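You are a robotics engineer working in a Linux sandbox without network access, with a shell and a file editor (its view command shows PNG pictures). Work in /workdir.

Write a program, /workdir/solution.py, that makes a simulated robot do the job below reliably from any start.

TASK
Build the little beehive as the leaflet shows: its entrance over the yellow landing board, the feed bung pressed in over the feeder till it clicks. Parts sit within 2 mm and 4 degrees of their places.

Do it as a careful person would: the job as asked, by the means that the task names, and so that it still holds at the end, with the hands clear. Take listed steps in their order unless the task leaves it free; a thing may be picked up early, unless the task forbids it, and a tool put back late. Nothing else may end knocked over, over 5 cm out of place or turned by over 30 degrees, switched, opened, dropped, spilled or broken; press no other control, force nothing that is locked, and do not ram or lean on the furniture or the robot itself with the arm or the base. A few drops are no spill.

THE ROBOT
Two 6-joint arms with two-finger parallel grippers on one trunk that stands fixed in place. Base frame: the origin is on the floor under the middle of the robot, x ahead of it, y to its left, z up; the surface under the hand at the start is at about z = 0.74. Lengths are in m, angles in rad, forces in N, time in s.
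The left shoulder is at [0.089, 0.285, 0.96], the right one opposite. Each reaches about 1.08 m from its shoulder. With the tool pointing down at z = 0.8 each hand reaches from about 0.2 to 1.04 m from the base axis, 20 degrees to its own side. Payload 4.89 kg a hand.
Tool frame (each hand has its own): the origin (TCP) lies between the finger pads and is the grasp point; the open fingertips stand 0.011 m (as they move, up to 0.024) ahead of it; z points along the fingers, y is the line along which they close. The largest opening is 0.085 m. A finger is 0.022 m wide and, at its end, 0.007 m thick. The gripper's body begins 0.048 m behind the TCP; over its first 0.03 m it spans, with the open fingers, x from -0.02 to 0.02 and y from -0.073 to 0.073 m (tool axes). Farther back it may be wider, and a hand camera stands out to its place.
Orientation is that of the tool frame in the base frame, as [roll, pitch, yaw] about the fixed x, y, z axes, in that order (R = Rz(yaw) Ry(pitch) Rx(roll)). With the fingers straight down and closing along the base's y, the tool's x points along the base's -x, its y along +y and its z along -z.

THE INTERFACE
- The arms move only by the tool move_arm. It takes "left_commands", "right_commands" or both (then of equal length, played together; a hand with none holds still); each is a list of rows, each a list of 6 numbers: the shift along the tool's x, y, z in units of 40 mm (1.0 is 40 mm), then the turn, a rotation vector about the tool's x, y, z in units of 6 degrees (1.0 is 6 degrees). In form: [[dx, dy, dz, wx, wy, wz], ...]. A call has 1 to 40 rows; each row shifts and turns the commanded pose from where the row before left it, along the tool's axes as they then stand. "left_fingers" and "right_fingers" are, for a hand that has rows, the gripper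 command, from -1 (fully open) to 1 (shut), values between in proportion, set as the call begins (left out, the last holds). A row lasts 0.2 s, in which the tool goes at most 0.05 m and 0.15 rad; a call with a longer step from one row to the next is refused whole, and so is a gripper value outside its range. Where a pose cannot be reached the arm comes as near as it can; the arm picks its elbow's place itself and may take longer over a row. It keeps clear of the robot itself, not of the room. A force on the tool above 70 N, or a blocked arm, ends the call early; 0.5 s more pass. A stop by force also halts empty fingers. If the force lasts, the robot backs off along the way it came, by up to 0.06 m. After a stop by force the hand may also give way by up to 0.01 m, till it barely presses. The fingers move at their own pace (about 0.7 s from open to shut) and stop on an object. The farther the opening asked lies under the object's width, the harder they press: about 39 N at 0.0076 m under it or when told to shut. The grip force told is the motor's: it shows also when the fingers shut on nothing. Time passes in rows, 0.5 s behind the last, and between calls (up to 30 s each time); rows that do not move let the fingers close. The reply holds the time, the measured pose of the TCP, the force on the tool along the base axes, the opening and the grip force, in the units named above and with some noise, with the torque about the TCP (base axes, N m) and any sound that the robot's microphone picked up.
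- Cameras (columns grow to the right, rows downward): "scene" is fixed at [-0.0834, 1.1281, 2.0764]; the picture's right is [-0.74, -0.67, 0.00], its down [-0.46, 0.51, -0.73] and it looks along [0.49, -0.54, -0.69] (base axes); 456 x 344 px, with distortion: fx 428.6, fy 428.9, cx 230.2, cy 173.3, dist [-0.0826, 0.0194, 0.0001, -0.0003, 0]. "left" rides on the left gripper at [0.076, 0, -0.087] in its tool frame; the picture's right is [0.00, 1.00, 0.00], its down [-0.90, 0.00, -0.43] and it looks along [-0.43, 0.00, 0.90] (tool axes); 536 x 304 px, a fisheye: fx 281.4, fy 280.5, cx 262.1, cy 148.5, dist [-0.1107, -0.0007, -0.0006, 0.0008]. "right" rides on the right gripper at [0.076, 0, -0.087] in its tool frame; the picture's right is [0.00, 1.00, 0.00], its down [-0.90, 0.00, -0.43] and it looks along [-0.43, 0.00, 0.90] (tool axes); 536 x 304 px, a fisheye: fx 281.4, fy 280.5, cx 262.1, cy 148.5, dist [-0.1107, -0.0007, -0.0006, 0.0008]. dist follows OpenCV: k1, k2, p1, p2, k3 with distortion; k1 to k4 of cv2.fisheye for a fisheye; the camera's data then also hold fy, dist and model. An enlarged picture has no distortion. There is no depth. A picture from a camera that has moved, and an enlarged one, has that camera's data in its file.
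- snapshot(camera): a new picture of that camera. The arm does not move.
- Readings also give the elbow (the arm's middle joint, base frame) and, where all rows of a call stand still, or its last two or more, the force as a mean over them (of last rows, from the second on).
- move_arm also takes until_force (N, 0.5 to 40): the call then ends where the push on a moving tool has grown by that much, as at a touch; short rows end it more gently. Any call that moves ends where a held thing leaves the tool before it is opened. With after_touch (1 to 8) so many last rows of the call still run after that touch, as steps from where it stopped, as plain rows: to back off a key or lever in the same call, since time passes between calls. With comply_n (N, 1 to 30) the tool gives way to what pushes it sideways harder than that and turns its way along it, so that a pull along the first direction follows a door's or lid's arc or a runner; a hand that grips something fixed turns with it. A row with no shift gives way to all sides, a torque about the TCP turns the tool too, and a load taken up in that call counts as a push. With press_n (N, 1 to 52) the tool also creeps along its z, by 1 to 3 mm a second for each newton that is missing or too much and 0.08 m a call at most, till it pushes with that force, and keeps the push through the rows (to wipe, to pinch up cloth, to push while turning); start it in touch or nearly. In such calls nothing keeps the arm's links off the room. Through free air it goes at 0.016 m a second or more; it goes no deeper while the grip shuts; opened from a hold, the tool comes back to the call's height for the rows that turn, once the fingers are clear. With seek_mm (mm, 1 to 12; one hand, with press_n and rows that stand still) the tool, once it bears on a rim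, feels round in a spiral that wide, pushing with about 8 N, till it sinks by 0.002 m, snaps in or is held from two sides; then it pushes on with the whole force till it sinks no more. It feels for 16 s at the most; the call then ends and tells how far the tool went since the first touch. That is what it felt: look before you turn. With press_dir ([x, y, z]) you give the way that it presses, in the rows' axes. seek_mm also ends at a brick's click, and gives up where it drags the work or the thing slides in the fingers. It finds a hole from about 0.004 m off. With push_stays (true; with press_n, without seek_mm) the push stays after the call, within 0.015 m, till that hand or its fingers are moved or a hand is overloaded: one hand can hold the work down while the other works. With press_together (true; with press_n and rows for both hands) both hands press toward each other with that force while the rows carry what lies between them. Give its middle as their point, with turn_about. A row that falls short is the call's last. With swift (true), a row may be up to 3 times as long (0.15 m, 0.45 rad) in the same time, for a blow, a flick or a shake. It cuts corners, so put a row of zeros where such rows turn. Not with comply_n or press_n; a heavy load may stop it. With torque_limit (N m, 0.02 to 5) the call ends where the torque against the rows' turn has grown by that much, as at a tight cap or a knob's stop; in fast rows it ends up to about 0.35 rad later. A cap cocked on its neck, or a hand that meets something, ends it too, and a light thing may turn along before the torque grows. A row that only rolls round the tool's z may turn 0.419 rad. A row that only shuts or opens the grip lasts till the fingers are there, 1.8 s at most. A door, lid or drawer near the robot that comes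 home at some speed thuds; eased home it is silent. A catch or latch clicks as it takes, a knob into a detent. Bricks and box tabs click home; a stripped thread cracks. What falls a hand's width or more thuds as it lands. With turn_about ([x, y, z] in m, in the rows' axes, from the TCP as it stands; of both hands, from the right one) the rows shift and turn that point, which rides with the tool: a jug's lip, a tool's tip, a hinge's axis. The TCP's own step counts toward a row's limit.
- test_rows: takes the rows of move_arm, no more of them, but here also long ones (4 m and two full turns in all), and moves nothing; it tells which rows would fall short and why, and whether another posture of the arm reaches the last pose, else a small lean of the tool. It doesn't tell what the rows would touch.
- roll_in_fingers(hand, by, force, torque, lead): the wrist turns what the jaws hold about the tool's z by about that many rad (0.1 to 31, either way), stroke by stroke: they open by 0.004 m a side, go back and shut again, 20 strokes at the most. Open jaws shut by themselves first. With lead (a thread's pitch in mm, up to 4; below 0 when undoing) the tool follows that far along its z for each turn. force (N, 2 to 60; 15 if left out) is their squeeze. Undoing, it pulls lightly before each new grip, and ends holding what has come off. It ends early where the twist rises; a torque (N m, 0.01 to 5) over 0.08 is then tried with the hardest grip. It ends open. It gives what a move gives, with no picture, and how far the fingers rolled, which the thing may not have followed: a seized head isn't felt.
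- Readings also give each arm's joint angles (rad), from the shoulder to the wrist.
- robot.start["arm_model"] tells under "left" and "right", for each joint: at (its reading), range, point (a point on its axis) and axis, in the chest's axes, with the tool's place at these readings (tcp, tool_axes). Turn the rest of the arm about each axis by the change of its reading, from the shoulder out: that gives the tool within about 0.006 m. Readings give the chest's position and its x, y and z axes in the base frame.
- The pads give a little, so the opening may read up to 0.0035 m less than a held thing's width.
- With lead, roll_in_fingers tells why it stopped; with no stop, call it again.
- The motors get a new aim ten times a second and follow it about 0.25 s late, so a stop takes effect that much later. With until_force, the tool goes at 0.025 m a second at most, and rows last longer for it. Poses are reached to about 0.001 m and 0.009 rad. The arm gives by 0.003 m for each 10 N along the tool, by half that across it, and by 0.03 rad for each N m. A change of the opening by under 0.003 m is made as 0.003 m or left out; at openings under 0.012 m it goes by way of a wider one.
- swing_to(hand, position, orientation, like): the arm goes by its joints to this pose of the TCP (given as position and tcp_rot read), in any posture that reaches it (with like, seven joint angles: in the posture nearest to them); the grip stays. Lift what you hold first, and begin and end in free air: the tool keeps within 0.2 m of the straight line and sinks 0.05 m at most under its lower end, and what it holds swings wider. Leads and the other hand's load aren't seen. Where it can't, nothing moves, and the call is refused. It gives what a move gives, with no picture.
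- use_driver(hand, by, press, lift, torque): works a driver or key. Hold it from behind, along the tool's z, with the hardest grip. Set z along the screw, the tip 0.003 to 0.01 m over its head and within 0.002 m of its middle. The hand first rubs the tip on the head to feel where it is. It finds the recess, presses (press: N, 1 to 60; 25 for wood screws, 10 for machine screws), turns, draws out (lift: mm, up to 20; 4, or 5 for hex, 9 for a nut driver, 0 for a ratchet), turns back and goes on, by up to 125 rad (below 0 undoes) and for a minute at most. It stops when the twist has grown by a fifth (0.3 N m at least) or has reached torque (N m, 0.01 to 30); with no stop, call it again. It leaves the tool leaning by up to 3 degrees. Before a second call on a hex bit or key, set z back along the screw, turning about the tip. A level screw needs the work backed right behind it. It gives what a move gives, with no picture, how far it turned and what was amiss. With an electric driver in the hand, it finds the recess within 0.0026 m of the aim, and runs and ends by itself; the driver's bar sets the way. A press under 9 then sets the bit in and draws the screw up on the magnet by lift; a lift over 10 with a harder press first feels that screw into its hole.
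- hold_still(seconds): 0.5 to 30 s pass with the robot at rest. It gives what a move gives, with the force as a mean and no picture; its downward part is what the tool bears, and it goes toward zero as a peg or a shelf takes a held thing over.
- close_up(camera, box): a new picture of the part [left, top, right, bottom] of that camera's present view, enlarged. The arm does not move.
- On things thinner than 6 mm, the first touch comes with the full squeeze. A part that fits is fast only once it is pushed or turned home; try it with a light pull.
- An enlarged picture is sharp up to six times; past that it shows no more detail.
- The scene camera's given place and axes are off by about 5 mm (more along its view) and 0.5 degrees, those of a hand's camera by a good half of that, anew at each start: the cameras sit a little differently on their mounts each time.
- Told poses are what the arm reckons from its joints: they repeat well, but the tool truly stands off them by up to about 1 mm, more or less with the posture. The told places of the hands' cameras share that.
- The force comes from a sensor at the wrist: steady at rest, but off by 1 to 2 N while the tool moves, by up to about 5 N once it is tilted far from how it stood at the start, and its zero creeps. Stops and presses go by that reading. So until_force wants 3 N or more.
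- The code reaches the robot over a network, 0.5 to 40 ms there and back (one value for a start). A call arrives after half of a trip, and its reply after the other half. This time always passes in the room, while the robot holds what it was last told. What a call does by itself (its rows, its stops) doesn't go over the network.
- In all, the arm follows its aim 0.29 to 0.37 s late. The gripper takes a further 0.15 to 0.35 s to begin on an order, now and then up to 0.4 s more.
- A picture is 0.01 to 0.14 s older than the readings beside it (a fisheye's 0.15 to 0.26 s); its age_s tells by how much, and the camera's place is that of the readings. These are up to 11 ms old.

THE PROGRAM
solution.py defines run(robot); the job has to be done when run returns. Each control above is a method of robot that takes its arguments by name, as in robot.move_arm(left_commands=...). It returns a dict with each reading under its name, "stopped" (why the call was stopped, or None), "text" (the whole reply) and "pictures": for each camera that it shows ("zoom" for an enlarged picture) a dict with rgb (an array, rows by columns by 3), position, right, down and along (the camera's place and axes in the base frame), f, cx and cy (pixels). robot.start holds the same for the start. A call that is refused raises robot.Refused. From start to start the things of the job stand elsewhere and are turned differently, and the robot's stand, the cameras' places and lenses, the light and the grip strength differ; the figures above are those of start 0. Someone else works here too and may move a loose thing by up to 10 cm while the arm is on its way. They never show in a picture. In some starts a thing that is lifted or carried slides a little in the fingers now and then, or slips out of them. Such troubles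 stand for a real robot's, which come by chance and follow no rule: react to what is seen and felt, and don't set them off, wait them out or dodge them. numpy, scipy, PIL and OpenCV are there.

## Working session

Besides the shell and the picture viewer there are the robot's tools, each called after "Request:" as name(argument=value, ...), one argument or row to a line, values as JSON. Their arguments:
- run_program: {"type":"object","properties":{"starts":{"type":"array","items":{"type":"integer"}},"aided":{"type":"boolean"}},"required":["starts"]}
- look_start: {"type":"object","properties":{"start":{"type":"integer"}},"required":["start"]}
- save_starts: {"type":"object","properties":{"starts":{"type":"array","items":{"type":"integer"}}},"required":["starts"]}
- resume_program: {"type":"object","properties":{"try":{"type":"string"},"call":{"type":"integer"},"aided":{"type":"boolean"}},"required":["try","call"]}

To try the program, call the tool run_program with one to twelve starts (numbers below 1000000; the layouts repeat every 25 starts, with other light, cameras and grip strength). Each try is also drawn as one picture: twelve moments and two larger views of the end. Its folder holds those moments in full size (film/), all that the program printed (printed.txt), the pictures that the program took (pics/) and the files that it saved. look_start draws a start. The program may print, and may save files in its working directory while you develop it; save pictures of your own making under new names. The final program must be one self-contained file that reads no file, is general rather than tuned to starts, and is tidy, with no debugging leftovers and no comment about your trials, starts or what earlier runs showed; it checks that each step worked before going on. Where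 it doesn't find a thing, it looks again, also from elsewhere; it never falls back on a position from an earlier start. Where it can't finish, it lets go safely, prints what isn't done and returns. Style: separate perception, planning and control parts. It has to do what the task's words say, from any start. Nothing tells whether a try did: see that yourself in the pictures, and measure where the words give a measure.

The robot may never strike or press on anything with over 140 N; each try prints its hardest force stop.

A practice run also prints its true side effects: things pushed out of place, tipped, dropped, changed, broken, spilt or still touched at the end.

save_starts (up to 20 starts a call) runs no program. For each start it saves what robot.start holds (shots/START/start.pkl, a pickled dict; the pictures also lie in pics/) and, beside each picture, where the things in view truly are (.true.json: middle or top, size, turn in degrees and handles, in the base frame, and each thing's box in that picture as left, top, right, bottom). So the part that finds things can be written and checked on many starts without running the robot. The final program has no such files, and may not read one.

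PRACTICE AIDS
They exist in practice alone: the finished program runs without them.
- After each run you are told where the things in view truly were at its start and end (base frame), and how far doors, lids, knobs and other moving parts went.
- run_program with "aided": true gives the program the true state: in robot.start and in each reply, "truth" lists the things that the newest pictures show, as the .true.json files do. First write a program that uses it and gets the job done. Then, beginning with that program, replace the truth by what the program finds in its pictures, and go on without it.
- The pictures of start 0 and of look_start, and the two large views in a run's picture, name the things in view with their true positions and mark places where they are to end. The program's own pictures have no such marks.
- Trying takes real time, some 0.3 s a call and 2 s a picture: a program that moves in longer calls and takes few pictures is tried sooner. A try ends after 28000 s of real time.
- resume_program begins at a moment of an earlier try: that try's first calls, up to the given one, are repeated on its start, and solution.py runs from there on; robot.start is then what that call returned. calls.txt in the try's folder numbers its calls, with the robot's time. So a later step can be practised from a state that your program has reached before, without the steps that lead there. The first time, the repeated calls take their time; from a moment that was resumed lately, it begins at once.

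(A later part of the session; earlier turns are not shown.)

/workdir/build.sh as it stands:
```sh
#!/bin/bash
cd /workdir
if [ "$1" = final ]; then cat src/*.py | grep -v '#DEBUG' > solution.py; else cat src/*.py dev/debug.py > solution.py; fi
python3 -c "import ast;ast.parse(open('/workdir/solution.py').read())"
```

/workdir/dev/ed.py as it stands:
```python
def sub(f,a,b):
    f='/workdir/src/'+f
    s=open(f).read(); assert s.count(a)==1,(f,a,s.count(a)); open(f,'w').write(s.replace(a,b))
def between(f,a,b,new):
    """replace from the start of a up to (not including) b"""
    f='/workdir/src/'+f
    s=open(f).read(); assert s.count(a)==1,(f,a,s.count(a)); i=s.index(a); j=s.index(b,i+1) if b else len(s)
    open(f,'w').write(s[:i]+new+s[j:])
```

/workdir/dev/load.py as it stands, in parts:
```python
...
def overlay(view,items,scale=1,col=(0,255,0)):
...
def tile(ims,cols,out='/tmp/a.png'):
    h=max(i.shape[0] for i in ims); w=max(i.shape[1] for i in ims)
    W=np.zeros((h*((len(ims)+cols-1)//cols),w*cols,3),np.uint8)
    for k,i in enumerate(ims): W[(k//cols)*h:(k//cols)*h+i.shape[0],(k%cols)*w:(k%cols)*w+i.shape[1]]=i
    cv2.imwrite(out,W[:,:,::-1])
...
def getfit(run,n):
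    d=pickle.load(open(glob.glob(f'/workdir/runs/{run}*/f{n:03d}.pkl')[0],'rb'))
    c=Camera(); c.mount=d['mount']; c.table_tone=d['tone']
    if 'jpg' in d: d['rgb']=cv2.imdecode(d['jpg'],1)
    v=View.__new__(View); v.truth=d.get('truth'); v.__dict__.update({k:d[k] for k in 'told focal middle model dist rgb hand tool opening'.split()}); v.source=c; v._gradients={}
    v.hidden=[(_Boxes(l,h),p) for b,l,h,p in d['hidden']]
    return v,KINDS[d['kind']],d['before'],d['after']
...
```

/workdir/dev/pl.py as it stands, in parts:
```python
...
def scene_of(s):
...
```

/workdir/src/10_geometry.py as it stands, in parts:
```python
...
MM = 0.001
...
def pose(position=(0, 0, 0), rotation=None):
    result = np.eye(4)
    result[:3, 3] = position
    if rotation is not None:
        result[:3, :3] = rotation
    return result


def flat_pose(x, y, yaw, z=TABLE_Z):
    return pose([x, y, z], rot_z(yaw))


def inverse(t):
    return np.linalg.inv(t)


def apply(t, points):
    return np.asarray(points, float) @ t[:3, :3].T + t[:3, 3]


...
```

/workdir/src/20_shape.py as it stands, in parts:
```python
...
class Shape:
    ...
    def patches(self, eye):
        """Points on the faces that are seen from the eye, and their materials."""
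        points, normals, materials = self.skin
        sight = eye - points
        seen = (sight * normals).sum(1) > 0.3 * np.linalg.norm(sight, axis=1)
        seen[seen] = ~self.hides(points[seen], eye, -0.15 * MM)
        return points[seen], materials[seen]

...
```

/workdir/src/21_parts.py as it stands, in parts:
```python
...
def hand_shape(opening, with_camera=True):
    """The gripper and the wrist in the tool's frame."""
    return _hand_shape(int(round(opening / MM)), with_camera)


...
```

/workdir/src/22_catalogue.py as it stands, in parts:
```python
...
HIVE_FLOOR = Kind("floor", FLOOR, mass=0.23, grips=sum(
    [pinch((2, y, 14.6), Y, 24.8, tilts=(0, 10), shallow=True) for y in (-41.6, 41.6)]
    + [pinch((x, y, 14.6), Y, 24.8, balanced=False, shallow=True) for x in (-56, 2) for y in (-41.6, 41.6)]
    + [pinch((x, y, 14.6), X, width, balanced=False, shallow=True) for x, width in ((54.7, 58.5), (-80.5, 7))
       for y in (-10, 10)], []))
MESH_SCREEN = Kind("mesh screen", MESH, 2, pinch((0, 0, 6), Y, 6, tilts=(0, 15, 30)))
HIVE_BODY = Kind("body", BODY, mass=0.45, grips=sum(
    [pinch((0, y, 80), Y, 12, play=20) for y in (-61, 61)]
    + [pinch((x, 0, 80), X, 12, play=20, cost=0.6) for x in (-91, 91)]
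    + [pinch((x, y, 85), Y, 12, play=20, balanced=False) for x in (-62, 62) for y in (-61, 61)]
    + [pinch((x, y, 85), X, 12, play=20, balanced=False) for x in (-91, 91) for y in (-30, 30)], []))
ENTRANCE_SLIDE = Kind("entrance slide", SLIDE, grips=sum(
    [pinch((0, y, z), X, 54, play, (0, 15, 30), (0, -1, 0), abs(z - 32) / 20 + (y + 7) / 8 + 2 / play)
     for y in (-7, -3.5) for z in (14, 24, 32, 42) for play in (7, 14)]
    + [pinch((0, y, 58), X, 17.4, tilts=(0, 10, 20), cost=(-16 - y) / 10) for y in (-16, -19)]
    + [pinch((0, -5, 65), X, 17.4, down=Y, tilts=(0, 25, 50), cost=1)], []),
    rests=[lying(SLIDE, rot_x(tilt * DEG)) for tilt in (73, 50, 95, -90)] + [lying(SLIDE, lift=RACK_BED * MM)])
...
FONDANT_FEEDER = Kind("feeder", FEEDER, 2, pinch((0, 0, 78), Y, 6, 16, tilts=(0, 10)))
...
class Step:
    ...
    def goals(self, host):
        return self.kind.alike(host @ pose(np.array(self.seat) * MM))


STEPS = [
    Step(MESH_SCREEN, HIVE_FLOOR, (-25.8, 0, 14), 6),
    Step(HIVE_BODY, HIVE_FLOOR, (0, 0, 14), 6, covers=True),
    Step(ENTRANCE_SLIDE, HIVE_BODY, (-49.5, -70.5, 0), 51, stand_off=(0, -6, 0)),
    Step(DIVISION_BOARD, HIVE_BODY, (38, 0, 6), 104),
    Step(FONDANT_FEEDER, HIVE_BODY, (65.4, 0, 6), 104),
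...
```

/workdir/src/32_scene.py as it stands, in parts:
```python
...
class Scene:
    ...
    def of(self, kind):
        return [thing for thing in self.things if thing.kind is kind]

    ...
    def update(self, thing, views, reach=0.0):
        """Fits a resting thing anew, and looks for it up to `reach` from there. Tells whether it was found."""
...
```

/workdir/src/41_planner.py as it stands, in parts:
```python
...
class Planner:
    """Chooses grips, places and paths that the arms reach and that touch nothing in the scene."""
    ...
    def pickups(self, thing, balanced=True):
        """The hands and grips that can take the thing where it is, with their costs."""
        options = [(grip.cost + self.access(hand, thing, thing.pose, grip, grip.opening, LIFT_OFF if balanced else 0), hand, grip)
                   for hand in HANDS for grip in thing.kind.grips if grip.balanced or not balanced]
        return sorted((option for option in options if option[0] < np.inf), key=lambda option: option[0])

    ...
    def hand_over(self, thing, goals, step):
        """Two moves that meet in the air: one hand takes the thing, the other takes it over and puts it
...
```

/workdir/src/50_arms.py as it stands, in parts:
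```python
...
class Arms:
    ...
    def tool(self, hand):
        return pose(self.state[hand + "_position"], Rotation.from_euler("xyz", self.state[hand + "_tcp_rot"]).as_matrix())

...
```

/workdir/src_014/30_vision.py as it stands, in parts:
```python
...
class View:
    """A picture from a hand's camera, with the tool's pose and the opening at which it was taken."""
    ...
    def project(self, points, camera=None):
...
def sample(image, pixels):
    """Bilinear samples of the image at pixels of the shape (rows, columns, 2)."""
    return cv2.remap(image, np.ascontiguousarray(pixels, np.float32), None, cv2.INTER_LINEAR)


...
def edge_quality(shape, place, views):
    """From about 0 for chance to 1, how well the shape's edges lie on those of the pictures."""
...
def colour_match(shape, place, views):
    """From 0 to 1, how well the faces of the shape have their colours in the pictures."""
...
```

View /tmp/a.png

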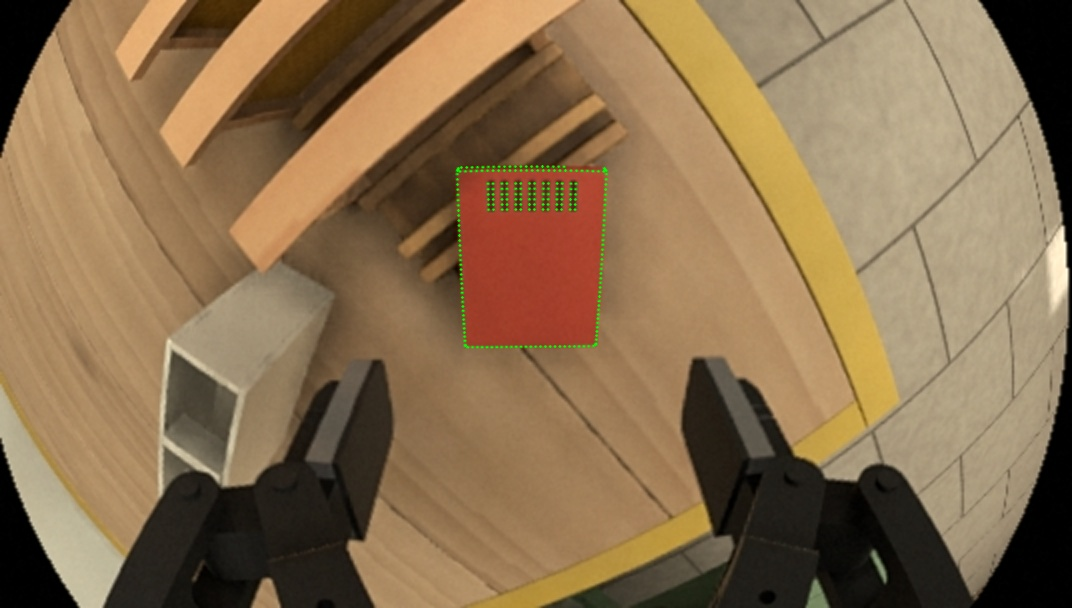

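```bash
cd /workdir/dev; python3 - <<'EOF'
from ed import *
sub('22_catalogue.py','for y in (-7, -3.5) for z in (14, 24, 32, 42) for play in (7, 14)]','for y in (-7, -3) for z in (14, 24, 32, 42, 52) for play in (7, 14)]')
EOF
cat > /tmp/t3.py <<'EOF'
import sys; sys.path.insert(0,'/workdir/dev')
from pl import *
st=STEPS[2]
for s in map(int,sys.argv[1:]):
    sc=scene_of(s); P=Planner(sc)
    th=sc.of(ENTRANCE_SLIDE)[0]
    site=flat_pose(0.76,0,0)
    for k in (HIVE_FLOOR,HIVE_BODY): t=sc.of(k)[0]; t.pose=site@pose([0,0,0.014*(k is HIVE_BODY)]); t.built=True
    for k in (MESH_SCREEN,FONDANT_FEEDER): sc.things.remove(sc.of(k)[0])
    t0=time.time(); pk=P.pickups(th)
    h=P.hand_over(th,st.goals(sc.of(HIVE_BODY)[0].pose),st)
    print(s,len(pk),h and (round(h[0].cost,1),h[0].hand,(h[0].grip.tool[:3,3]/MM).round(),h[0].grip.tool[:3,2].round(1),h[0].grip.opening,round(h[1].cost,1)),f'{time.time()-t0:.1f}s',flush=True)
EOF
python3 /tmp/t3.py 4 2 3 20 22 18 15 16 5
```

```text
4 8 (np.float64(5.5), 'left', array([ 0., 19., 56.]), array([ 0. , -1. , -0.3]), 0.068, np.float64(0.7)) 4.2s
2 116 (np.float64(2.2), 'left', array([ 0., 13., 32.]), array([ 0., -1.,  0.]), 0.068, np.float64(0.7)) 9.9s
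3 16 (np.float64(4.6), 'left', array([ 0., 15., 56.]), array([ 0. , -1. , -0.3]), 0.068, np.float64(0.7)) 3.6s
20 40 (np.float64(2.8), 'left', array([ 0., 13., 52.]), array([ 0., -1.,  0.]), 0.068, np.float64(0.5)) 6.2s
22 12 (np.float64(4.3), 'left', array([ 0., 15., 18.]), array([ 0. , -1. , -0.3]), 0.061, np.float64(0.4)) 2.9s
18 118 (np.float64(2.6), 'left', array([ 0., 13., 42.]), array([ 0., -1.,  0.]), 0.068, np.float64(0.7)) 14.1s
15 112 (np.float64(2.0), 'left', array([ 0., 13., 32.]), array([ 0., -1.,  0.]), 0.068, np.float64(0.3)) 13.5s
16 109 (np.float64(2.0), 'left', array([ 0., 13., 32.]), array([ 0., -1.,  0.]), 0.068, np.float64(0.6)) 7.7s
5 40 (np.float64(3.1), 'left', array([ 0., 16., 39.]), array([ 0. , -0.9, -0.5]), 0.068, np.float64(0.6)) 3.4s
```

```bash
cd /workdir; ./build.sh; rm -rf src_017; cp -r src src_017; cd dev; python3 -c "
from load import *
print('ok')"
```

```text
ok
```

Request:
run_program(
  starts=[26,28,29,30],
  aided=true,
)

```text
start 26: the program ran to its end; ended at 1190 s after 720 calls; force stops 0; side effects: none; picture: runs/017_start26/film.png
truly, at the start (base frame, m): hive floor middle [0.883, 0.086, 0.75], turned 180.0 degrees; mesh screen middle [0.709, -0.02, 0.749], turned 8.0 degrees; hive body middle [0.954, 0.357, 0.795], turned -34.0 degrees; entrance slide middle [0.747, 0.551, 0.745], turned 7.0 degrees; division board middle [0.739, 0.229, 0.796], turned -86.0 degrees; wax frame middle [0.731, 0.367, 0.788], turned -86.0 degrees; wax frame middle [0.734, 0.321, 0.788], turned -86.0 degrees; wax frame middle [0.736, 0.275, 0.788], turned -86.0 degrees; fondant feeder middle [0.723, 0.084, 0.788], turned -12.0 degrees; crown board middle [0.72, -0.193, 0.755], turned -90.0 degrees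; cell plug middle [0.691, -0.333, 0.757], turned 173.0 degrees; hive roof middle [0.923, -0.208, 0.764], turned -95.0 degrees; feed bung middle [0.684, -0.425, 0.753], turned 81.0 degrees; frame rack middle [0.734, 0.317, 0.751], turned -86.0 degrees; bung block middle [0.745, -0.375, 0.752], turned -90.0 degrees
truly, at the end (base frame, m): hive floor middle [0.761, 0.02, 0.75], turned 0.0 degrees; mesh screen middle [0.735, 0.039, 0.763], turned 0.0 degrees; hive body middle [0.761, 0.034, 0.809], turned 0.0 degrees; entrance slide middle [0.711, -0.04, 0.791], turned 0.0 degrees; division board middle [0.798, 0.041, 0.808], turned 0.0 degrees; wax frame middle [0.7, 0.04, 0.817], turned 0.0 degrees; wax frame middle [0.736, 0.04, 0.817], turned 0.0 degrees; wax frame middle [0.772, 0.04, 0.817], turned 0.0 degrees; fondant feeder middle [0.827, 0.041, 0.808], turned 0.0 degrees; crown board middle [0.761, 0.04, 0.875], turned 0.0 degrees; cell plug middle [0.691, -0.333, 0.757], turned 173.0 degrees; hive roof middle [0.923, -0.208, 0.764], turned -95.0 degrees; feed bung middle [0.684, -0.425, 0.753], turned 81.0 degrees; bung block middle [0.745, -0.375, 0.752], turned -90.0 degrees; frame rack middle [0.734, 0.317, 0.751], turned -87.0 degrees
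Trying again, as the fingers missed the floor
Trying again, as the feed bung is not where it was
Trying again, as the feed bung is not where it was
Trying again, as the feed bung is not where it was
Trying again, as the feed bung is not where it was
Trying again, as the feed bung is not where it was
Trying again, as the feed bung is not where it was
Trying again, as the feed bung is not where it was
Trying again, as the feed bung is not where it was
Trying again, as the feed bung is not where it was
Trying again, as the feed bung is not where it was
Trying again, as the feed bung is not where it was
Trying again, as the feed bung is not where it was
Giving up, as the feed bung is not where it was. Not done: fitting the feed bung, fitting the cell plug, fitting the roof

start 28: the program ran to its end; ended at 858 s after 492 calls; force stops 0; side effects: none; picture: runs/017_start28/film.png
truly, at the start (base frame, m): hive floor middle [0.879, 0.017, 0.75], turned 86.0 degrees; mesh screen middle [0.7, -0.065, 0.749], turned 5.0 degrees; hive body middle [1.026, 0.309, 0.795], turned 176.0 degrees; entrance slide middle [0.769, 0.112, 0.745], turned 163.0 degrees; division board middle [0.719, 0.202, 0.796], turned -97.0 degrees; wax frame middle [0.737, 0.338, 0.788], turned -97.0 degrees; wax frame middle [0.731, 0.293, 0.788], turned -97.0 degrees; wax frame middle [0.725, 0.247, 0.788], turned -97.0 degrees; fondant feeder middle [0.66, 0.09, 0.788], turned -8.0 degrees; crown board middle [0.715, -0.286, 0.755], turned -91.0 degrees; cell plug middle [0.696, -0.498, 0.757], turned 74.0 degrees; hive roof middle [0.878, -0.249, 0.764], turned -92.0 degrees; feed bung middle [0.769, -0.504, 0.753], turned 114.0 degrees; frame rack middle [0.731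, 0.289, 0.751], turned -97.0 degrees; bung block middle [0.695, -0.425, 0.752], turned -90.0 degrees
truly, at the end (base frame, m): hive floor middle [0.722, -0.06, 0.75], turned 0.0 degrees; hive body middle [0.722, -0.046, 0.809], turned 0.0 degrees; entrance slide middle [0.673, -0.12, 0.791], turned 0.0 degrees; wax frame middle [0.66, -0.042, 0.817], turned -180.0 degrees; wax frame middle [0.697, -0.042, 0.817], turned -180.0 degrees; crown board middle [0.722, -0.041, 0.875], turned 0.0 degrees; cell plug middle [0.678, -0.041, 0.87], turned 74.0 degrees; hive roof middle [0.723, -0.041, 0.892], turned 180.0 degrees; feed bung middle [0.782, -0.041, 0.875], turned 114.0 degrees; bung block middle [0.695, -0.425, 0.752], turned -90.0 degrees; frame rack middle [0.731, 0.289, 0.751], turned -97.0 degrees
Trying again, as the crown board slipped out of the fingers
The hive is built.

start 29: the program ran to its end; ended at 965 s after 552 calls; force stops 0; side effects: none; picture: runs/017_start29/film.png
truly, at the start (base frame, m): hive floor middle [0.888, 0.104, 0.75], turned 109.0 degrees; mesh screen middle [0.657, 0.024, 0.749], turned -169.0 degrees; hive body middle [0.874, 0.337, 0.795], turned 5.0 degrees; entrance slide middle [0.702, 0.533, 0.755], turned 142.0 degrees; division board middle [0.695, 0.325, 0.796], turned -89.0 degrees; wax frame middle [0.693, 0.463, 0.788], turned -89.0 degrees; wax frame middle [0.694, 0.417, 0.788], turned -89.0 degrees; wax frame middle [0.694, 0.371, 0.788], turned -89.0 degrees; fondant feeder middle [0.688, 0.125, 0.788], turned -65.0 degrees; crown board middle [0.703, -0.15, 0.755], turned -88.0 degrees; cell plug middle [0.593, -0.178, 0.757], turned 129.0 degrees; hive roof middle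 [0.877, -0.147, 0.764], turned -92.0 degrees; feed bung middle [0.808, -0.315, 0.753], turned -146.0 degrees; bung block middle [0.695, -0.325, 0.752], turned -90.0 degrees; frame rack middle [0.694, 0.413, 0.751], turned -89.0 degrees
truly, at the end (base frame, m): hive floor middle [0.699, 0.099, 0.75], turned 90.0 degrees; hive body middle [0.686, 0.099, 0.809], turned 90.0 degrees; wax frame middle [0.681, 0.038, 0.817], turned -90.0 degrees; fondant feeder middle [0.683, 0.165, 0.808], turned -90.0 degrees; crown board middle [0.681, 0.1, 0.875], turned 90.0 degrees; cell plug middle [0.68, 0.055, 0.87], turned 129.0 degrees; hive roof middle [0.681, 0.099, 0.892], turned -90.0 degrees; feed bung middle [0.681, 0.16, 0.875], turned -147.0 degrees; bung block middle [0.695, -0.325, 0.752], turned -90.0 degrees; frame rack middle [0.694, 0.413, 0.751], turned -89.0 degrees
Trying again, as there is no way to move the entrance slide
Trying again, as there is no way to move the entrance slide
Trying again, as the wax frame slipped out of the fingers
Trying again, as the wax frame is not to be seen
Trying again, as the wax frame is not to be seen
The hive is built.

start 30: the program ran to its end; ended at 824 s after 461 calls; force stops 0; side effects: none; picture: runs/017_start30/film.png
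truly, at the start (base frame, m): hive floor middle [0.858, -0.071, 0.75], turned 117.0 degrees; mesh screen middle [0.67, -0.135, 0.749], turned -95.0 degrees; hive body middle [0.914, 0.177, 0.795], turned -160.0 degrees; entrance slide middle [0.975, 0.337, 0.745], turned -137.0 degrees; division board middle [0.722, 0.194, 0.796], turned -87.0 degrees; wax frame middle [0.714, 0.331, 0.788], turned -87.0 degrees; wax frame middle [0.717, 0.285, 0.788], turned -87.0 degrees; wax frame middle [0.719, 0.239, 0.788], turned -87.0 degrees; fondant feeder middle [0.666, 0.098, 0.788], turned 52.0 degrees; crown board middle [0.69, -0.315, 0.755], turned -90.0 degrees; cell plug middle [0.715, -0.579, 0.757], turned 120.0 degrees; hive roof middle [0.897, -0.351, 0.764], turned -67.0 degrees; feed bung middle [0.61, -0.447, 0.753], turned -160.0 degrees; frame rack middle [0.717, 0.281, 0.751], turned -87.0 degrees; bung block middle [0.695, -0.475, 0.752], turned -90.0 degrees
truly, at the end (base frame, m): hive floor middle [0.699, 0.041, 0.75], turned 90.0 degrees; hive body middle [0.686, 0.041, 0.809], turned 90.0 degrees; division board middle [0.68, 0.078, 0.808], turned -90.0 degrees; wax frame middle [0.681, -0.021, 0.817], turned -90.0 degrees; wax frame middle [0.68, 0.051, 0.817], turned -90.0 degrees; fondant feeder middle [0.68, 0.106, 0.808], turned 90.0 degrees; crown board middle [0.681, 0.041, 0.875], turned 91.0 degrees; cell plug middle [0.681, -0.002, 0.87], turned 120.0 degrees; hive roof middle [0.681, 0.04, 0.892], turned -89.0 degrees; feed bung middle [0.68, 0.101, 0.875], turned -159.0 degrees; bung block middle [0.695, -0.475, 0.752], turned -90.0 degrees; frame rack middle [0.717, 0.281, 0.751], turned -87.0 degrees
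Trying again, as the crown board doesn't sit in the fingers as it should
The hive is built.
```

```bash
cd /workdir; cut -c1-170 runs/017_start26/log.txt | grep -v "bias" | sed -n 1,125p
```

```text
  locate body q0.40 (needs 0.13) [0.958 0.361 0.74 ]
  locate roof q0.53 (needs 0.13) [ 0.922 -0.208  0.74 ]
  locate crown board q0.47 (needs 0.13) [ 0.72  -0.194  0.74 ]
  locate floor q0.38 (needs 0.13) [0.883 0.067 0.74 ]
  locate feeder q0.41 (needs 0.13) [0.723 0.084 0.74 ]
  locate mesh screen q0.31 (needs 0.13) [ 0.709 -0.021  0.74 ]
  locate feed bung q0.37 (needs 0.13) [ 0.683 -0.426  0.74 ]
  locate cell plug q0.45 (needs 0.13) [ 0.69  -0.335  0.74 ]
  locate entrance slide q0.25 (needs 0.13) [0.745 0.589 0.74 ]
  locate bung block q0.57 (needs 0.13) [ 0.744 -0.376  0.74 ]
cams [ 0.4  0.8 -2.8 -0.1  0.1  0.4] [-3.  -4.1  4.  -0.3  0.1 -0.2] 16 wall -0.68 real 168
site [0.76 0.04] 0
shift feeder left to [0.845 0.525] cost 0.0
  #1 update feeder q0.44 d[-0.5  0.2 -0.2] r[-0.   0.  -0.2] | err[-0.3  0.3 -0.2] yaw 0.1 tilt 0
  #2 grasped feeder q0.31 d[-0.2  0.6  0.1] r[ 0.2 -0.   0.1] | err[-0.  -0.1  0.3] yaw -0.0 tilt 0
  #3 held 0.64* 0.64 0.64 feeder q0.64 d[ 0.1 -0.3 -0. ] r[0.3 0.1 0.1] | err[0.3 0.6 0.5] yaw -0.1 tilt 0
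shift mesh screen right to [ 0.795 -0.475] cost 0.0
  #4 update mesh screen q0.35 d[0.2 0.4 0.1] r[-0. -0. -0.] | err[ 0.  -0.1  0.1] yaw -0.5 tilt 0
  #5 grasped mesh screen q0.45 d[-0.6 -1.1 -0. ] r[0.3 0.  0.1] | err[-0.7 -0.3 -0.1] yaw -0.5 tilt 0
  #6 held 0.42* 0.44 0.44 mesh screen q0.42 d[-0.1 -0.   0.5] r[ 0.4  0.1 -0. ] | err[-1.1 -0.2  0.5] yaw 0.4 tilt 0
shift floor left to [0.76 0.04] cost 1.4
  #7 update floor q0.48 d[ 0.1  0.4 -0.2] r[ 0.  0. -0.] | err[-0.3  0.  -0.3] yaw -0.3 tilt 0
MISHAP the fingers missed the floor 157.4
shift floor left to [0.76 0.04] cost 1.4
  #8 update floor q0.47 d[ 0.   0.2 -0.1] r[ 0.   0.  -0.4] | err[-0.3  0.3 -0.4] yaw -0.7 tilt 0
  #9 grasped floor q0.47 d[-0.3 -0.1 -0.1] r[ 0.2 -0.1  0.2] | err[0.  0.2 0.3] yaw 0.2 tilt 0
  #10 held 0.36* 0.37 0.37 floor q0.36 d[-0.5 -0.1  0. ] r[-0.  -0.  -0.2] | err[-0.8 -0.   0. ] yaw 0.2 tilt 0
STEP mesh screen right tilt 0 cost 0.5 t=191.7
  #11 update mesh screen q0.36 d[-0.5  0.   0.1] r[-0.  -0.  -0.2] | err[-0.5 -1.   0.1] yaw 0.4 tilt 0
  #12 grasped mesh screen q0.45 d[-0.7 -0.7 -0. ] r[ 0.1  0.  -0.4] | err[-0.1 -0.6 -0.2] yaw -0.2 tilt 0
  #13 held 0.59* 0.60 0.60 mesh screen q0.59 d[-0.  0.  0.] r[-0.1 -0.  -0. ] | err[-1.  -0.8 -0.8] yaw 0.1 tilt 0
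  #14 update floor q0.56 d[ 0.8 -1.2  0. ] r[-0.  -0.  -0.1] | err[-0.2 -0.2  0. ] yaw -0.1 tilt 0
  lowered: over 0.5 of 6, off [ 0.7 -0.9] F [0.  0.5 1.6]
  #15 inspect mesh screen q0.27 d[ 0.4 -0.3 -0. ] r[-0.  -0.   0.8] | err[ 1.4 -0.4 -0. ] yaw 0.7 tilt 0
STEP body left tilt 0 cost 0.6 t=233.2
  #16 update floor q0.36 d[-0.   0.8 -0.1] r[-0.   0.  -0.1] | err[-0.2  0.6 -0.1] yaw -0.2 tilt 0
  #17 update body q0.44 d[-0.3  0.6 -0.2] r[ 0.  0. -0.] | err[ 0.2  0.3 -0.2] yaw 0.1 tilt 0
  #18 grasped body q0.42 d[-0.6 -1.  -0. ] r[0.  0.  0.2] | err[-0.1  0.2  0.2] yaw -0.2 tilt 0
  #19 held 0.43* 0.43 0.43 body q0.43 d[ 0.1 -0.5  0.8] r[0.5 0.1 0. ] | err[-0.5  0.8  0.1] yaw 0.3 tilt 1
  lowered: over -0.2 of 6, off [0.3 0.6] F [ 0.5 -0.5 -2.6]
  #20 inspect body q0.42 d[ 0.3  0.5 -0. ] r[0.  0.  0.3] | err[ 0.1  0.6 -0.1] yaw 0.1 tilt 0
STEP entrance slide right tilt 10 cost 0.4 t=286.8
  #21 update entrance slide q0.58 d[-0.8 -0.4  1.8] r[ 2.7 -0.9  3. ] | err[0.2 0.4 0.3] yaw 0.5 tilt 73
  #22 held 0.42 0.47* 0.48 entrance slide q0.47 d[-1.2  1.7 -0.3] r[-0.3 -1.2  0.4] | err[-0.7  1.  -0.6] yaw 0.1 tilt 73
  #23 held 0.56* 0.54 0.53 entrance slide q0.56 d[-0.1 -0.  -0.1] r[ 0.  0. -0.] | err[ 0.3  0.2 -0.2] yaw 0.8 tilt 33
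  #24 taker entrance slide q0.36 d[-1.6  0.7 -0. ] r[ 0.5 -0.1 -0.1] | err[-0.4  1.1 -0. ] yaw 0.8 tilt 33
  #25 held 0.43 0.49 0.49* entrance slide q0.49 d[ 0.   0.2 -1.5] r[-0.3 -0.   0.1] | err[ 0.3  0.6 -1.3] yaw -0.1 tilt 0
  #26 update body q0.37 d[-0.7  0.1  0. ] r[0.  0.  0.1] | err[-0.9  0.2 -0. ] yaw -0.1 tilt 0
  lowered: over 1.3 of 51, off [-0.2  0.5] F [-0.5  0.8  1.6]
  #27 inspect entrance slide q0.12 d[-0.1 -0.9  0. ] r[0.  0.  0.1] | err[-0.6 -1.1  0. ] yaw -0.0 tilt 1
STEP division board left tilt 0 cost 0.3 t=368.6
  #28 update division board q0.40 d[ 0.2 -0.2  0. ] r[ 0. -0. -0.] | err[0.5 0.2 0.5] yaw -0.6 tilt 0
  #29 grasped division board q0.46 d[-0.2 -0.3 -0. ] r[-0.  -0.   0.1] | err[-0.6 -0.1 -0.5] yaw 0.3 tilt 0
  #30 held 0.61* 0.61 0.61 division board q0.61 d[ 0.  -0.1  0.2] r[ 0. -0. -0.] | err[-0.5  0.3 -0.1] yaw -0.2 tilt 0
  #31 update body q0.51 d[ 0.3  0.9 -0. ] r[-0.   0.   0.1] | err[-0.6  0.1 -0.1] yaw 0.1 tilt 0
  lowered: over 0.3 of 104, off [-0.6  0.2] F [ 0.  -0.9  0. ]
  #32 inspect division board q0.28 d[-0.4  0.5  0. ] r[ 0.  -0.   0.3] | err[-0.   0.1  0.4] yaw 0.4 tilt 0
STEP feeder left tilt 10 cost 0.4 t=416.9
  #33 update feeder q0.46 d[-1.   0.4 -0.3] r[-0. -0.  0.] | err[-1.   0.4 -0.3] yaw 0.3 tilt 0
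  #34 grasped feeder q0.29 d[-0.1  0.1  0.1] r[ 0.2 -0.   0. ] | err[0.9 0.3 0.2] yaw 0.3 tilt 0
  #35 held 0.52* 0.52 0.52 feeder q0.52 d[ 0.2 -0.  -0.3] r[0.1 0.2 0. ] | err[ 0.8 -0.1  0.1] yaw -0.1 tilt 0
  #36 update body q0.37 d[ 0.2 -0.3 -0.1] r[-0.   0.  -0.1] | err[-0.4 -0.2 -0.1] yaw -0.1 tilt 0
  lowered: over -0.2 of 104, off [-0.4 -0.5] F [-0.1  0.2 -2.2]
  #37 inspect feeder q0.37 d[-0.1  0.3 -0.1] r[-0.   0.   0.2] | err[-1.  -0.5 -0.3] yaw 0.1 tilt 0
STEP wax frame left tilt 0 cost 2.3 t=462.4
  #38 update wax frame q0.39 d[-0.3 -0.3  0. ] r[-0. -0.  0.] | err[0.3 0.  0.5] yaw 0.4 tilt 0
  #39 grasped wax frame q0.52 d[-0.3  0.2 -0. ] r[-0.1 -0.   0.1] | err[-0.5  0.2  0.5] yaw 0.3 tilt 0
  #40 held 0.50* 0.55 0.55 wax frame q0.50 d[-0.2  0.2  0. ] r[-0. -0.  0.] | err[-0.6 -0.   0.4] yaw -0.0 tilt 0
  #41 update body q0.47 d[ 0.8 -0.  -0. ] r[-0.   0.   0.1] | err[ 0.4  0.8 -0.1] yaw 0.1 tilt 0
  lowered: over 0.8 of 88, off [-0.2 -0.2] F [ 0.2 -0.5 -0.2]
  #42 inspect wax frame q0.23 d[0.8 0.  0. ] r[0. 0. 0.] | err[ 0.2  0.3 -0.6] yaw 0.1 tilt 0
STEP wax frame left tilt 0 cost 1.7 t=504.7
  #43 update wax frame q0.43 d[-0.1 -0.2 -0. ] r[-0.  -0.  -0.1] | err[-0.3  0.   0.5] yaw 0.3 tilt 0
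  #44 grasped wax frame q0.59 d[-0.3 -0.2 -0. ] r[ 0. -0. -0.] | err[ 0.1 -0.2  0.5] yaw 0.3 tilt 0
  #45 held 0.60* 0.58 0.58 wax frame q0.60 d[-0.2  0.1 -0.2] r[ 0.  -0.1  0. ] | err[-0.9 -0.7 -0.5] yaw 0.2 tilt 0
  #46 update body q0.42 d[0.  0.1 0. ] r[ 0.  -0.   0.1] | err[ 0.4  0.9 -0.1] yaw 0.2 tilt 0
  lowered: over 1.0 of 88, off [0.1 0.2] F [ 0.3 -0.3  1.1]
  #47 inspect wax frame q0.20 d[ 0.9 -0.5  0. ] r[ 0.   0.  -0.1] | err[ 0.3 -0.2 -0.6] yaw 0.1 tilt 0
STEP wax frame left tilt 0 cost 3.1 t=548.9
  #48 update wax frame q0.51 d[-0.3 -0.2  0. ] r[-0. -0.  0.] | err[-0.3 -0.1  0.5] yaw 0.4 tilt 0
  #49 grasped wax frame q0.59 d[-0.2 -0.  -0. ] r[-0.4 -0.  -0. ] | err[ 0.  -0.1  0.5] yaw 0.4 tilt 1
  #50 held 0.48 0.73* 0.73 wax frame q0.73 d[0.4 0.1 0.3] r[ 0.   1.8 -0. ] | err[-0.   0.1  1.3] yaw -0.0 tilt 0
  #51 update body q0.43 d[-0.1 -0.1 -0.1] r[ 0.   0.  -0.1] | err[ 0.3  0.9 -0.2] yaw 0.1 tilt 0
  lowered: over 0.4 of 88, off [0.3 0.3] F [ 0.  -0.1 -0.6]
  #52 inspect wax frame q0.14 d[-0.   1.3  0. ] r[-0.  -0.  -0.2] | err[-0.7  1.6 -0.6] yaw -0.1 tilt 0
STEP crown board right tilt 0 cost 0.5 t=592.4
  #53 update body q0.25 d[-0.3 -1.8 -0.1] r[0. 0. 0.] | err[ 0.  -0.9 -0.2] yaw 0.1 tilt 0
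  #54 update crown board q0.54 d[0.3 0.4 0. ] r[ 0.  -0.  -0.1] | err[ 0.1 -0.7  0.1] yaw -0.5 tilt 0
  #55 grasped crown board q0.59 d[-0.2  0.6 -0. ] r[-0.1  0.   0. ] | err[-0.3 -1.1 -0.1] yaw -0.5 tilt 0
  #56 held 0.39* 0.40 0.40 crown board q0.39 d[ 0.1  0.1 -0. ] r[-0.  -0.  -0.2] | err[ 1.1  0.  -0.2] yaw 0.3 tilt 0
  lowered: over 0.7 of 4, off [0.  0.7] F [0.2 0.1 1.2]
  #57 inspect crown board q0.34 d[-0.5  0.3  0.1] r[0.  0.  0.1] | err[-0.4 -1.1 -0.2] yaw 0.1 tilt 0
STEP feed bung right tilt 15 cost 1.7 t=644.1
  #58 update feed bung q0.19 d[ 0.4  0.4 -0.3] r[ 0.  0. -0.] | err[-1.  -0.6  0. ] yaw 9.0 tilt 0
MISHAP the feed bung is not where it was 654.8
  group floor q0.39 moved [ 0.1  0.3 -0.1]
  group rack q0.24 moved [ 0.1 -0.7 -0.3]
  locate feed bung q0.36 (needs 0.13) [ 0.683 -0.425  0.74 ]
STEP feed bung right tilt 15 cost 1.7 t=687.1
  #59 update feed bung q0.19 d[ 0.5 -0.3 -0.4] r[-0. -0. -0.] | err[-0.8 -0.7 -0. ] yaw 9.0 tilt 0
MISHAP the feed bung is not where it was 702.6
  group floor q0.52 moved [ 0.   0.6 -0.1]
  group rack q0.26 moved [ 0.7  0.6 -0.2]
  locate feed bung q0.33 (needs 0.13) [ 0.682 -0.426  0.74 ]
STEP feed bung right tilt 15 cost 1.7 t=736.2
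  #60 update feed bung q0.17 d[ 0.6  0.4 -0.3] r[ 0.  0. -0.] | err[-1.  -0.6  0.2] yaw 9.0 tilt 0
MISHAP the feed bung is not where it was 751.6
  group floor q0.40 moved [ 0.3 -0.5 -0.1]
  group rack q0.26 moved [-0.2 -0.3  0.2]
  locate feed bung q0.33 (needs 0.13) [ 0.682 -0.426  0.74 ]
STEP feed bung right tilt 15 cost 1.7 t=783.5
  #61 update feed bung q0.17 d[ 0.4  0.5 -0.4] r[-0.  0. -0.] | err[-1.2 -0.7  0. ] yaw 9.0 tilt 0
MISHAP the feed bung is not where it was 798.4
  group floor q0.41 moved [0.  0.  0.1]
  group rack q0.25 moved [-0.8 -0.2 -0.1]
  locate feed bung q0.34 (needs 0.13) [ 0.683 -0.425  0.74 ]
STEP feed bung right tilt 15 cost 1.7 t=832.2
  #62 update feed bung q0.18 d[ 0.  -0.2 -0.4] r[ 0.  0. -0.] | err[-0.9 -0.5  0. ] yaw 9.0 tilt 0
MISHAP the feed bung is not where it was 846.9
  group floor q0.51 moved [-0.2  0.3 -0.1]
  group rack q0.28 moved [ 1.2  0.3 -0.1]
  locate feed bung q0.34 (needs 0.13) [ 0.682 -0.426  0.74 ]
STEP feed bung right tilt 15 cost 1.7 t=880.1
  #63 update feed bung q0.19 d[ 0.6  0.2 -0.4] r[-0.  0. -0.] | err[-1.1 -0.9  0.1] yaw 9.0 tilt 0
MISHAP the feed bung is not where it was 894.0
```

```bash
cd /workdir/dev; cat >> load.py <<'EOF'
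def getviews(run,n):
    """all the views of a fit, and its record"""
    v,kind,before,after=getfit(run,n)
    d=pickle.load(open(glob.glob(f'/workdir/runs/{run}*/f{n:03d}.pkl')[0],'rb')); vs=[v]
    for m in d.get('more',[]):
        w=View.__new__(View); w.__dict__.update({k:m[k] for k in 'told focal middle model dist hand tool opening'.split()}); w.rgb=cv2.imdecode(m['jpg'],1); w.source=v.source; w._gradients={}
        w.hidden=[(hand_shape(w.opening,False),w.tool)]+v.hidden[1:]; vs.append(w)
    return vs,kind,before,after,d
EOF
python3 - <<'EOF'
from load import *
vs,k,b,a,d=getviews('017_start26',58)
for v in vs:
    print(edge_quality(k.shape,a,[v]),colour_match(k.shape,a,[v]))
    pts,mats=k.shape.patches(apply(inverse(a),v.eye)); t=sample(v.tones,v.project(apply(a,pts))[None])[0]-v.source.table_tone
    print(mats,t.round(2).tolist())
tile([overlay(v,[(k.shape,a)],1.5) for v in vs],2)
EOF
for s in 28 29 30; do echo == $s; grep -v "bias\|locate" ../runs/017_start$s/log.txt | grep -B3 -A3 "MISHAP" | cut -c1-170; grep "lowered\|pressed\|SOUND" ../runs/017_start$s/log.txt | cut -c1-100; done
```

```text
0.482788253048605 0.35101407182788913
['wood' 'wood' 'brown' 'brown' 'brown' 'brown' 'brown' 'brown' 'brown'
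 'brown' 'brown' 'brown' 'brown' 'brown' 'brown' 'brown' 'brown'] [[0.16, 0.23, -0.96], [0.19, 0.23, -1.15], [0.27, 0.15, -0.82], [0.25, 0.08, -0.74], [0.24, 0.08, -0.69], [0.25, 0.07, -0.61], [0.24, 0.05, -0.64], [0.25, 0.07, -0.57], [0.24, 0.08, -0.61], [0.23, 0.25, -0.88], [0.26, 0.1, -0.69], [0.28, 0.45, -1.18], [0.27, 0.11, -0.8], [0.32, 0.33, -1.41], [0.27, 0.1, -0.77], [0.25, 0.15, -0.81], [0.26, 0.1, -0.85]]
0.3987440810150697 0.04585590213537216
['wood' 'wood' 'wood' 'wood' 'brown' 'brown' 'brown' 'brown' 'brown'
 'brown' 'brown' 'brown' 'brown' 'brown' 'brown' 'brown' 'brown' 'brown'
 'brown' 'brown'] [[0.19, 0.19, -1.28], [0.08, 0.16, -1.04], [0.13, 0.21, -1.23], [0.17, 0.37, -1.45], [0.25, 0.16, -1.44], [0.25, 0.07, -1.38], [0.23, 0.11, -1.34], [0.26, 0.11, -1.27], [0.25, 0.09, -1.32], [0.09, -0.04, -1.05], [0.26, 0.09, -1.28], [0.28, 0.42, -1.49], [0.25, 0.13, -1.31], [0.31, 0.53, -1.68], [0.27, 0.2, -1.42], [0.31, 0.41, -1.68], [0.3, 0.18, -1.49], [0.26, 0.19, -1.41], [0.25, 0.13, -1.42], [0.27, 0.16, -1.49]]
== 28
  #54 update body q0.28 d[-1.5  0.3 -0.2] r[-0.   0.  -0.1] | err[-0.3 -0.3 -0.1] yaw 0.3 tilt 0
  #55 update crown board q0.52 d[-0.  -0.2 -0.3] r[ 0.  0. -0.] | err[-1.  -0.1 -0.5] yaw 0.1 tilt 0
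  #56 grasped crown board q0.59 d[-0.   1.5  0. ] r[-0.3  0.  -0.2] | err[0.9 0.4 0.5] yaw 0.3 tilt 0
MISHAP the crown board slipped out of the fingers 617.9
  group floor q0.24 moved [-0.2 -0.3 -0.1]
  group rack q0.22 moved [ 0.2 -0.2 -0.3]
STEP crown board right tilt 0 cost 0.3 t=651.3
  lowered: over 0.1 of 6, off [-0.  -0.5] F [-0.6 -0.6  1.4]
  lowered: over 0.4 of 6, off [0.6 0.1] F [-1.4 -1.1 -1.6]
  lowered: over 0.4 of 51, off [0.7 0.8] F [-0.5 -0.8 -0.1]
  lowered: over 0.2 of 104, off [-0.1 -0.9] F [ 0.1 -0.6  1.4]
  lowered: over 104.1 of 104, off [-0.1  0.2] F [ 1.6  0.2 -1.1]
  lowered: over 0.6 of 104, off [ 1.8 -0. ] F [ 1.3  0.  -0.5]
  lowered: over 1.4 of 88, off [-0.1 -0.3] F [0.3 0.1 0.3]
  lowered: over 2.1 of 88, off [-1.   0.5] F [0.1 0.5 1.4]
  lowered: over -1.0 of 88, off [ 0.6 -0.1] F [ 0.8 -0.2  0.4]
  lowered: over -0.3 of 4, off [-0.1  0.6] F [-1.   0.   0.5]
  lowered: over 0.5 of 11, off [0.1 0. ] F [-0.8 -0.1  1.3]
  SOUND 'snap' 760.2
  pressed to -0.5 1
  lowered: over 0.0 of 19, off [-0.5 -0.1] F [-0.3  0.   0.5]
  lowered: over 0.1 of 22, off [ 0.8 -0. ] F [-0.7 -0.3  0.2]
== 29
  #18 held 0.34* 0.34 0.34 body q0.34 d[-0.3 -0.1  0.3] r[ 0.2 -0.  -0. ] | err[-0.5  0.9 -0.2] yaw 0.2 tilt 1
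  lowered: over 0.2 of 6, off [0.4 0.3] F [-0.5 -0.5 -1.9]
  #19 inspect body q0.29 d[ 0.  -0.  -0.1] r[ 0.   0.  -0.1] | err[-0.3  0.3 -0.2] yaw -0.1 tilt 0
MISHAP there is no way to move the entrance slide 257.0
MISHAP there is no way to move the entrance slide 257.0
  group floor q0.33 moved [ 0.4 -0.1 -0.2]
  group rack q0.25 moved [-0.3  0.5  0. ]
STEP entrance slide right tilt 0 cost 1.9 t=295.4
--
STEP wax frame left tilt 0 cost 1.4 t=507.7
  #42 update wax frame q0.43 d[-0.2 -1.1  0. ] r[-0.   0.  -0.2] | err[-1.  -0.6  0.7] yaw -0.5 tilt 0
  #43 grasped wax frame q0.72 d[-0.6 -0.9 -0. ] r[ 0.1 -0.  -0.1] | err[ 0.5 -0.6  0.3] yaw -0.4 tilt 1
MISHAP the wax frame slipped out of the fingers 530.3
  group floor q0.24 moved [-0.2 -0.7 -0.1]
  group rack q0.19 moved [-0.2 -0.1 -0. ]
MISHAP the wax frame is not to be seen 561.9
  group floor q0.22 moved [-0.1  0.   0. ]
  group rack q0.22 moved [ 0.2 -0.4 -0. ]
MISHAP the wax frame is not to be seen 603.2
  group floor q0.22 moved [0.2 0.4 0.1]
  group rack q0.19 moved [-0.5 -0.   0.1]
STEP wax frame left tilt 0 cost 1.4 t=645.6
  lowered: over 0.3 of 6, off [-0.1 -0.6] F [ 0.3 -0.4  1. ]
  lowered: over 0.2 of 6, off [0.4 0.3] F [-0.5 -0.5 -1.9]
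  lowered: over -0.2 of 51, off [-0.1 -0. ] F [ 0.4 -0.4  0.1]
  lowered: over 0.3 of 104, off [1.  0.4] F [-0.7 -0.5  0.4]
  lowered: over -0.0 of 104, off [-0.7 -0.6] F [-0.7 -0.5 -1.8]
  lowered: over 0.3 of 88, off [-0.2  0.7] F [-0.8 -1.   0.1]
  lowered: over 1.1 of 88, off [-0.6  0.4] F [-0.9  0.1  1.4]
  lowered: over -0.8 of 88, off [0.5 0.8] F [-2.3 -0.3 -0.3]
  lowered: over -0.2 of 4, off [ 0.2 -0.3] F [-0.5 -0.1 -0.4]
  lowered: over 1.4 of 11, off [0.2 0.2] F [ 0.1 -0.1  1.5]
  SOUND 'snap' 860.0
  pressed to 0.1 1
  lowered: over 0.7 of 19, off [0.2 0. ] F [ 0.5 -0.8  1.3]
  lowered: over -0.8 of 22, off [-0.  -0.1] F [-0.2 -1.1  0.4]
== 30
  #49 update body q0.26 d[-0.4 -1.4  0. ] r[-0.  -0.   0.1] | err[-0.2  0.3  0.2] yaw -0.4 tilt 0
  #50 update crown board q0.49 d[0.1 0.1 0. ] r[-0.   0.  -0.2] | err[ 0.1 -0.4  0. ] yaw -0.0 tilt 0
  #51 grasped crown board q0.09 d[-3.3 -1.2  0.1] r[ 0.  -0.   0.5] | err[  0.5 -87.5   0.1] yaw -0.5 tilt 0
MISHAP the crown board doesn't sit in the fingers as it should 558.9
  group floor q0.25 moved [ 0.1 -0.1 -0.1]
  group rack q0.25 moved [-0.4 -0.4 -0.1]
STEP crown board right tilt 0 cost 0.9 t=589.6
  lowered: over 0.2 of 6, off [ 0.3 -0.4] F [ 0.4 -0.3  1.4]
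  lowered: over -0.1 of 6, off [-0.4  0. ] F [ 0.4 -1.5  5. ]
  lowered: over 1.2 of 51, off [-0.2  0.1] F [ 1.   0.1 -0.4]
  lowered: over 0.5 of 104, off [-0.7  0.1] F [ 0.4 -0.4  0.8]
  lowered: over -0.3 of 104, off [-0.1  0.2] F [ 0.3 -0.1 -1.7]
  lowered: over 0.8 of 88, off [ 0.3 -0.7] F [ 0.3 -0.3 -0.2]
  lowered: over 1.2 of 88, off [-0.   0.1] F [-0.1 -0.1  0.7]
  lowered: over -0.3 of 88, off [0.5 1.4] F [-1.9 -0.4 -0.1]
  lowered: over -0.0 of 4, off [-0.6 -0.3] F [0.4 0.4 1.3]
  lowered: over 0.7 of 11, off [ 0.7 -0.3] F [0.1 0.8 2.5]
  SOUND 'snap' 715.9
  pressed to -0.1 1
  lowered: over -0.3 of 19, off [0.  0.2] F [-0.7  1.2  1.1]
  lowered: over -0.8 of 22, off [-0.4  0.2] F [0.  0.7 1.1]
```

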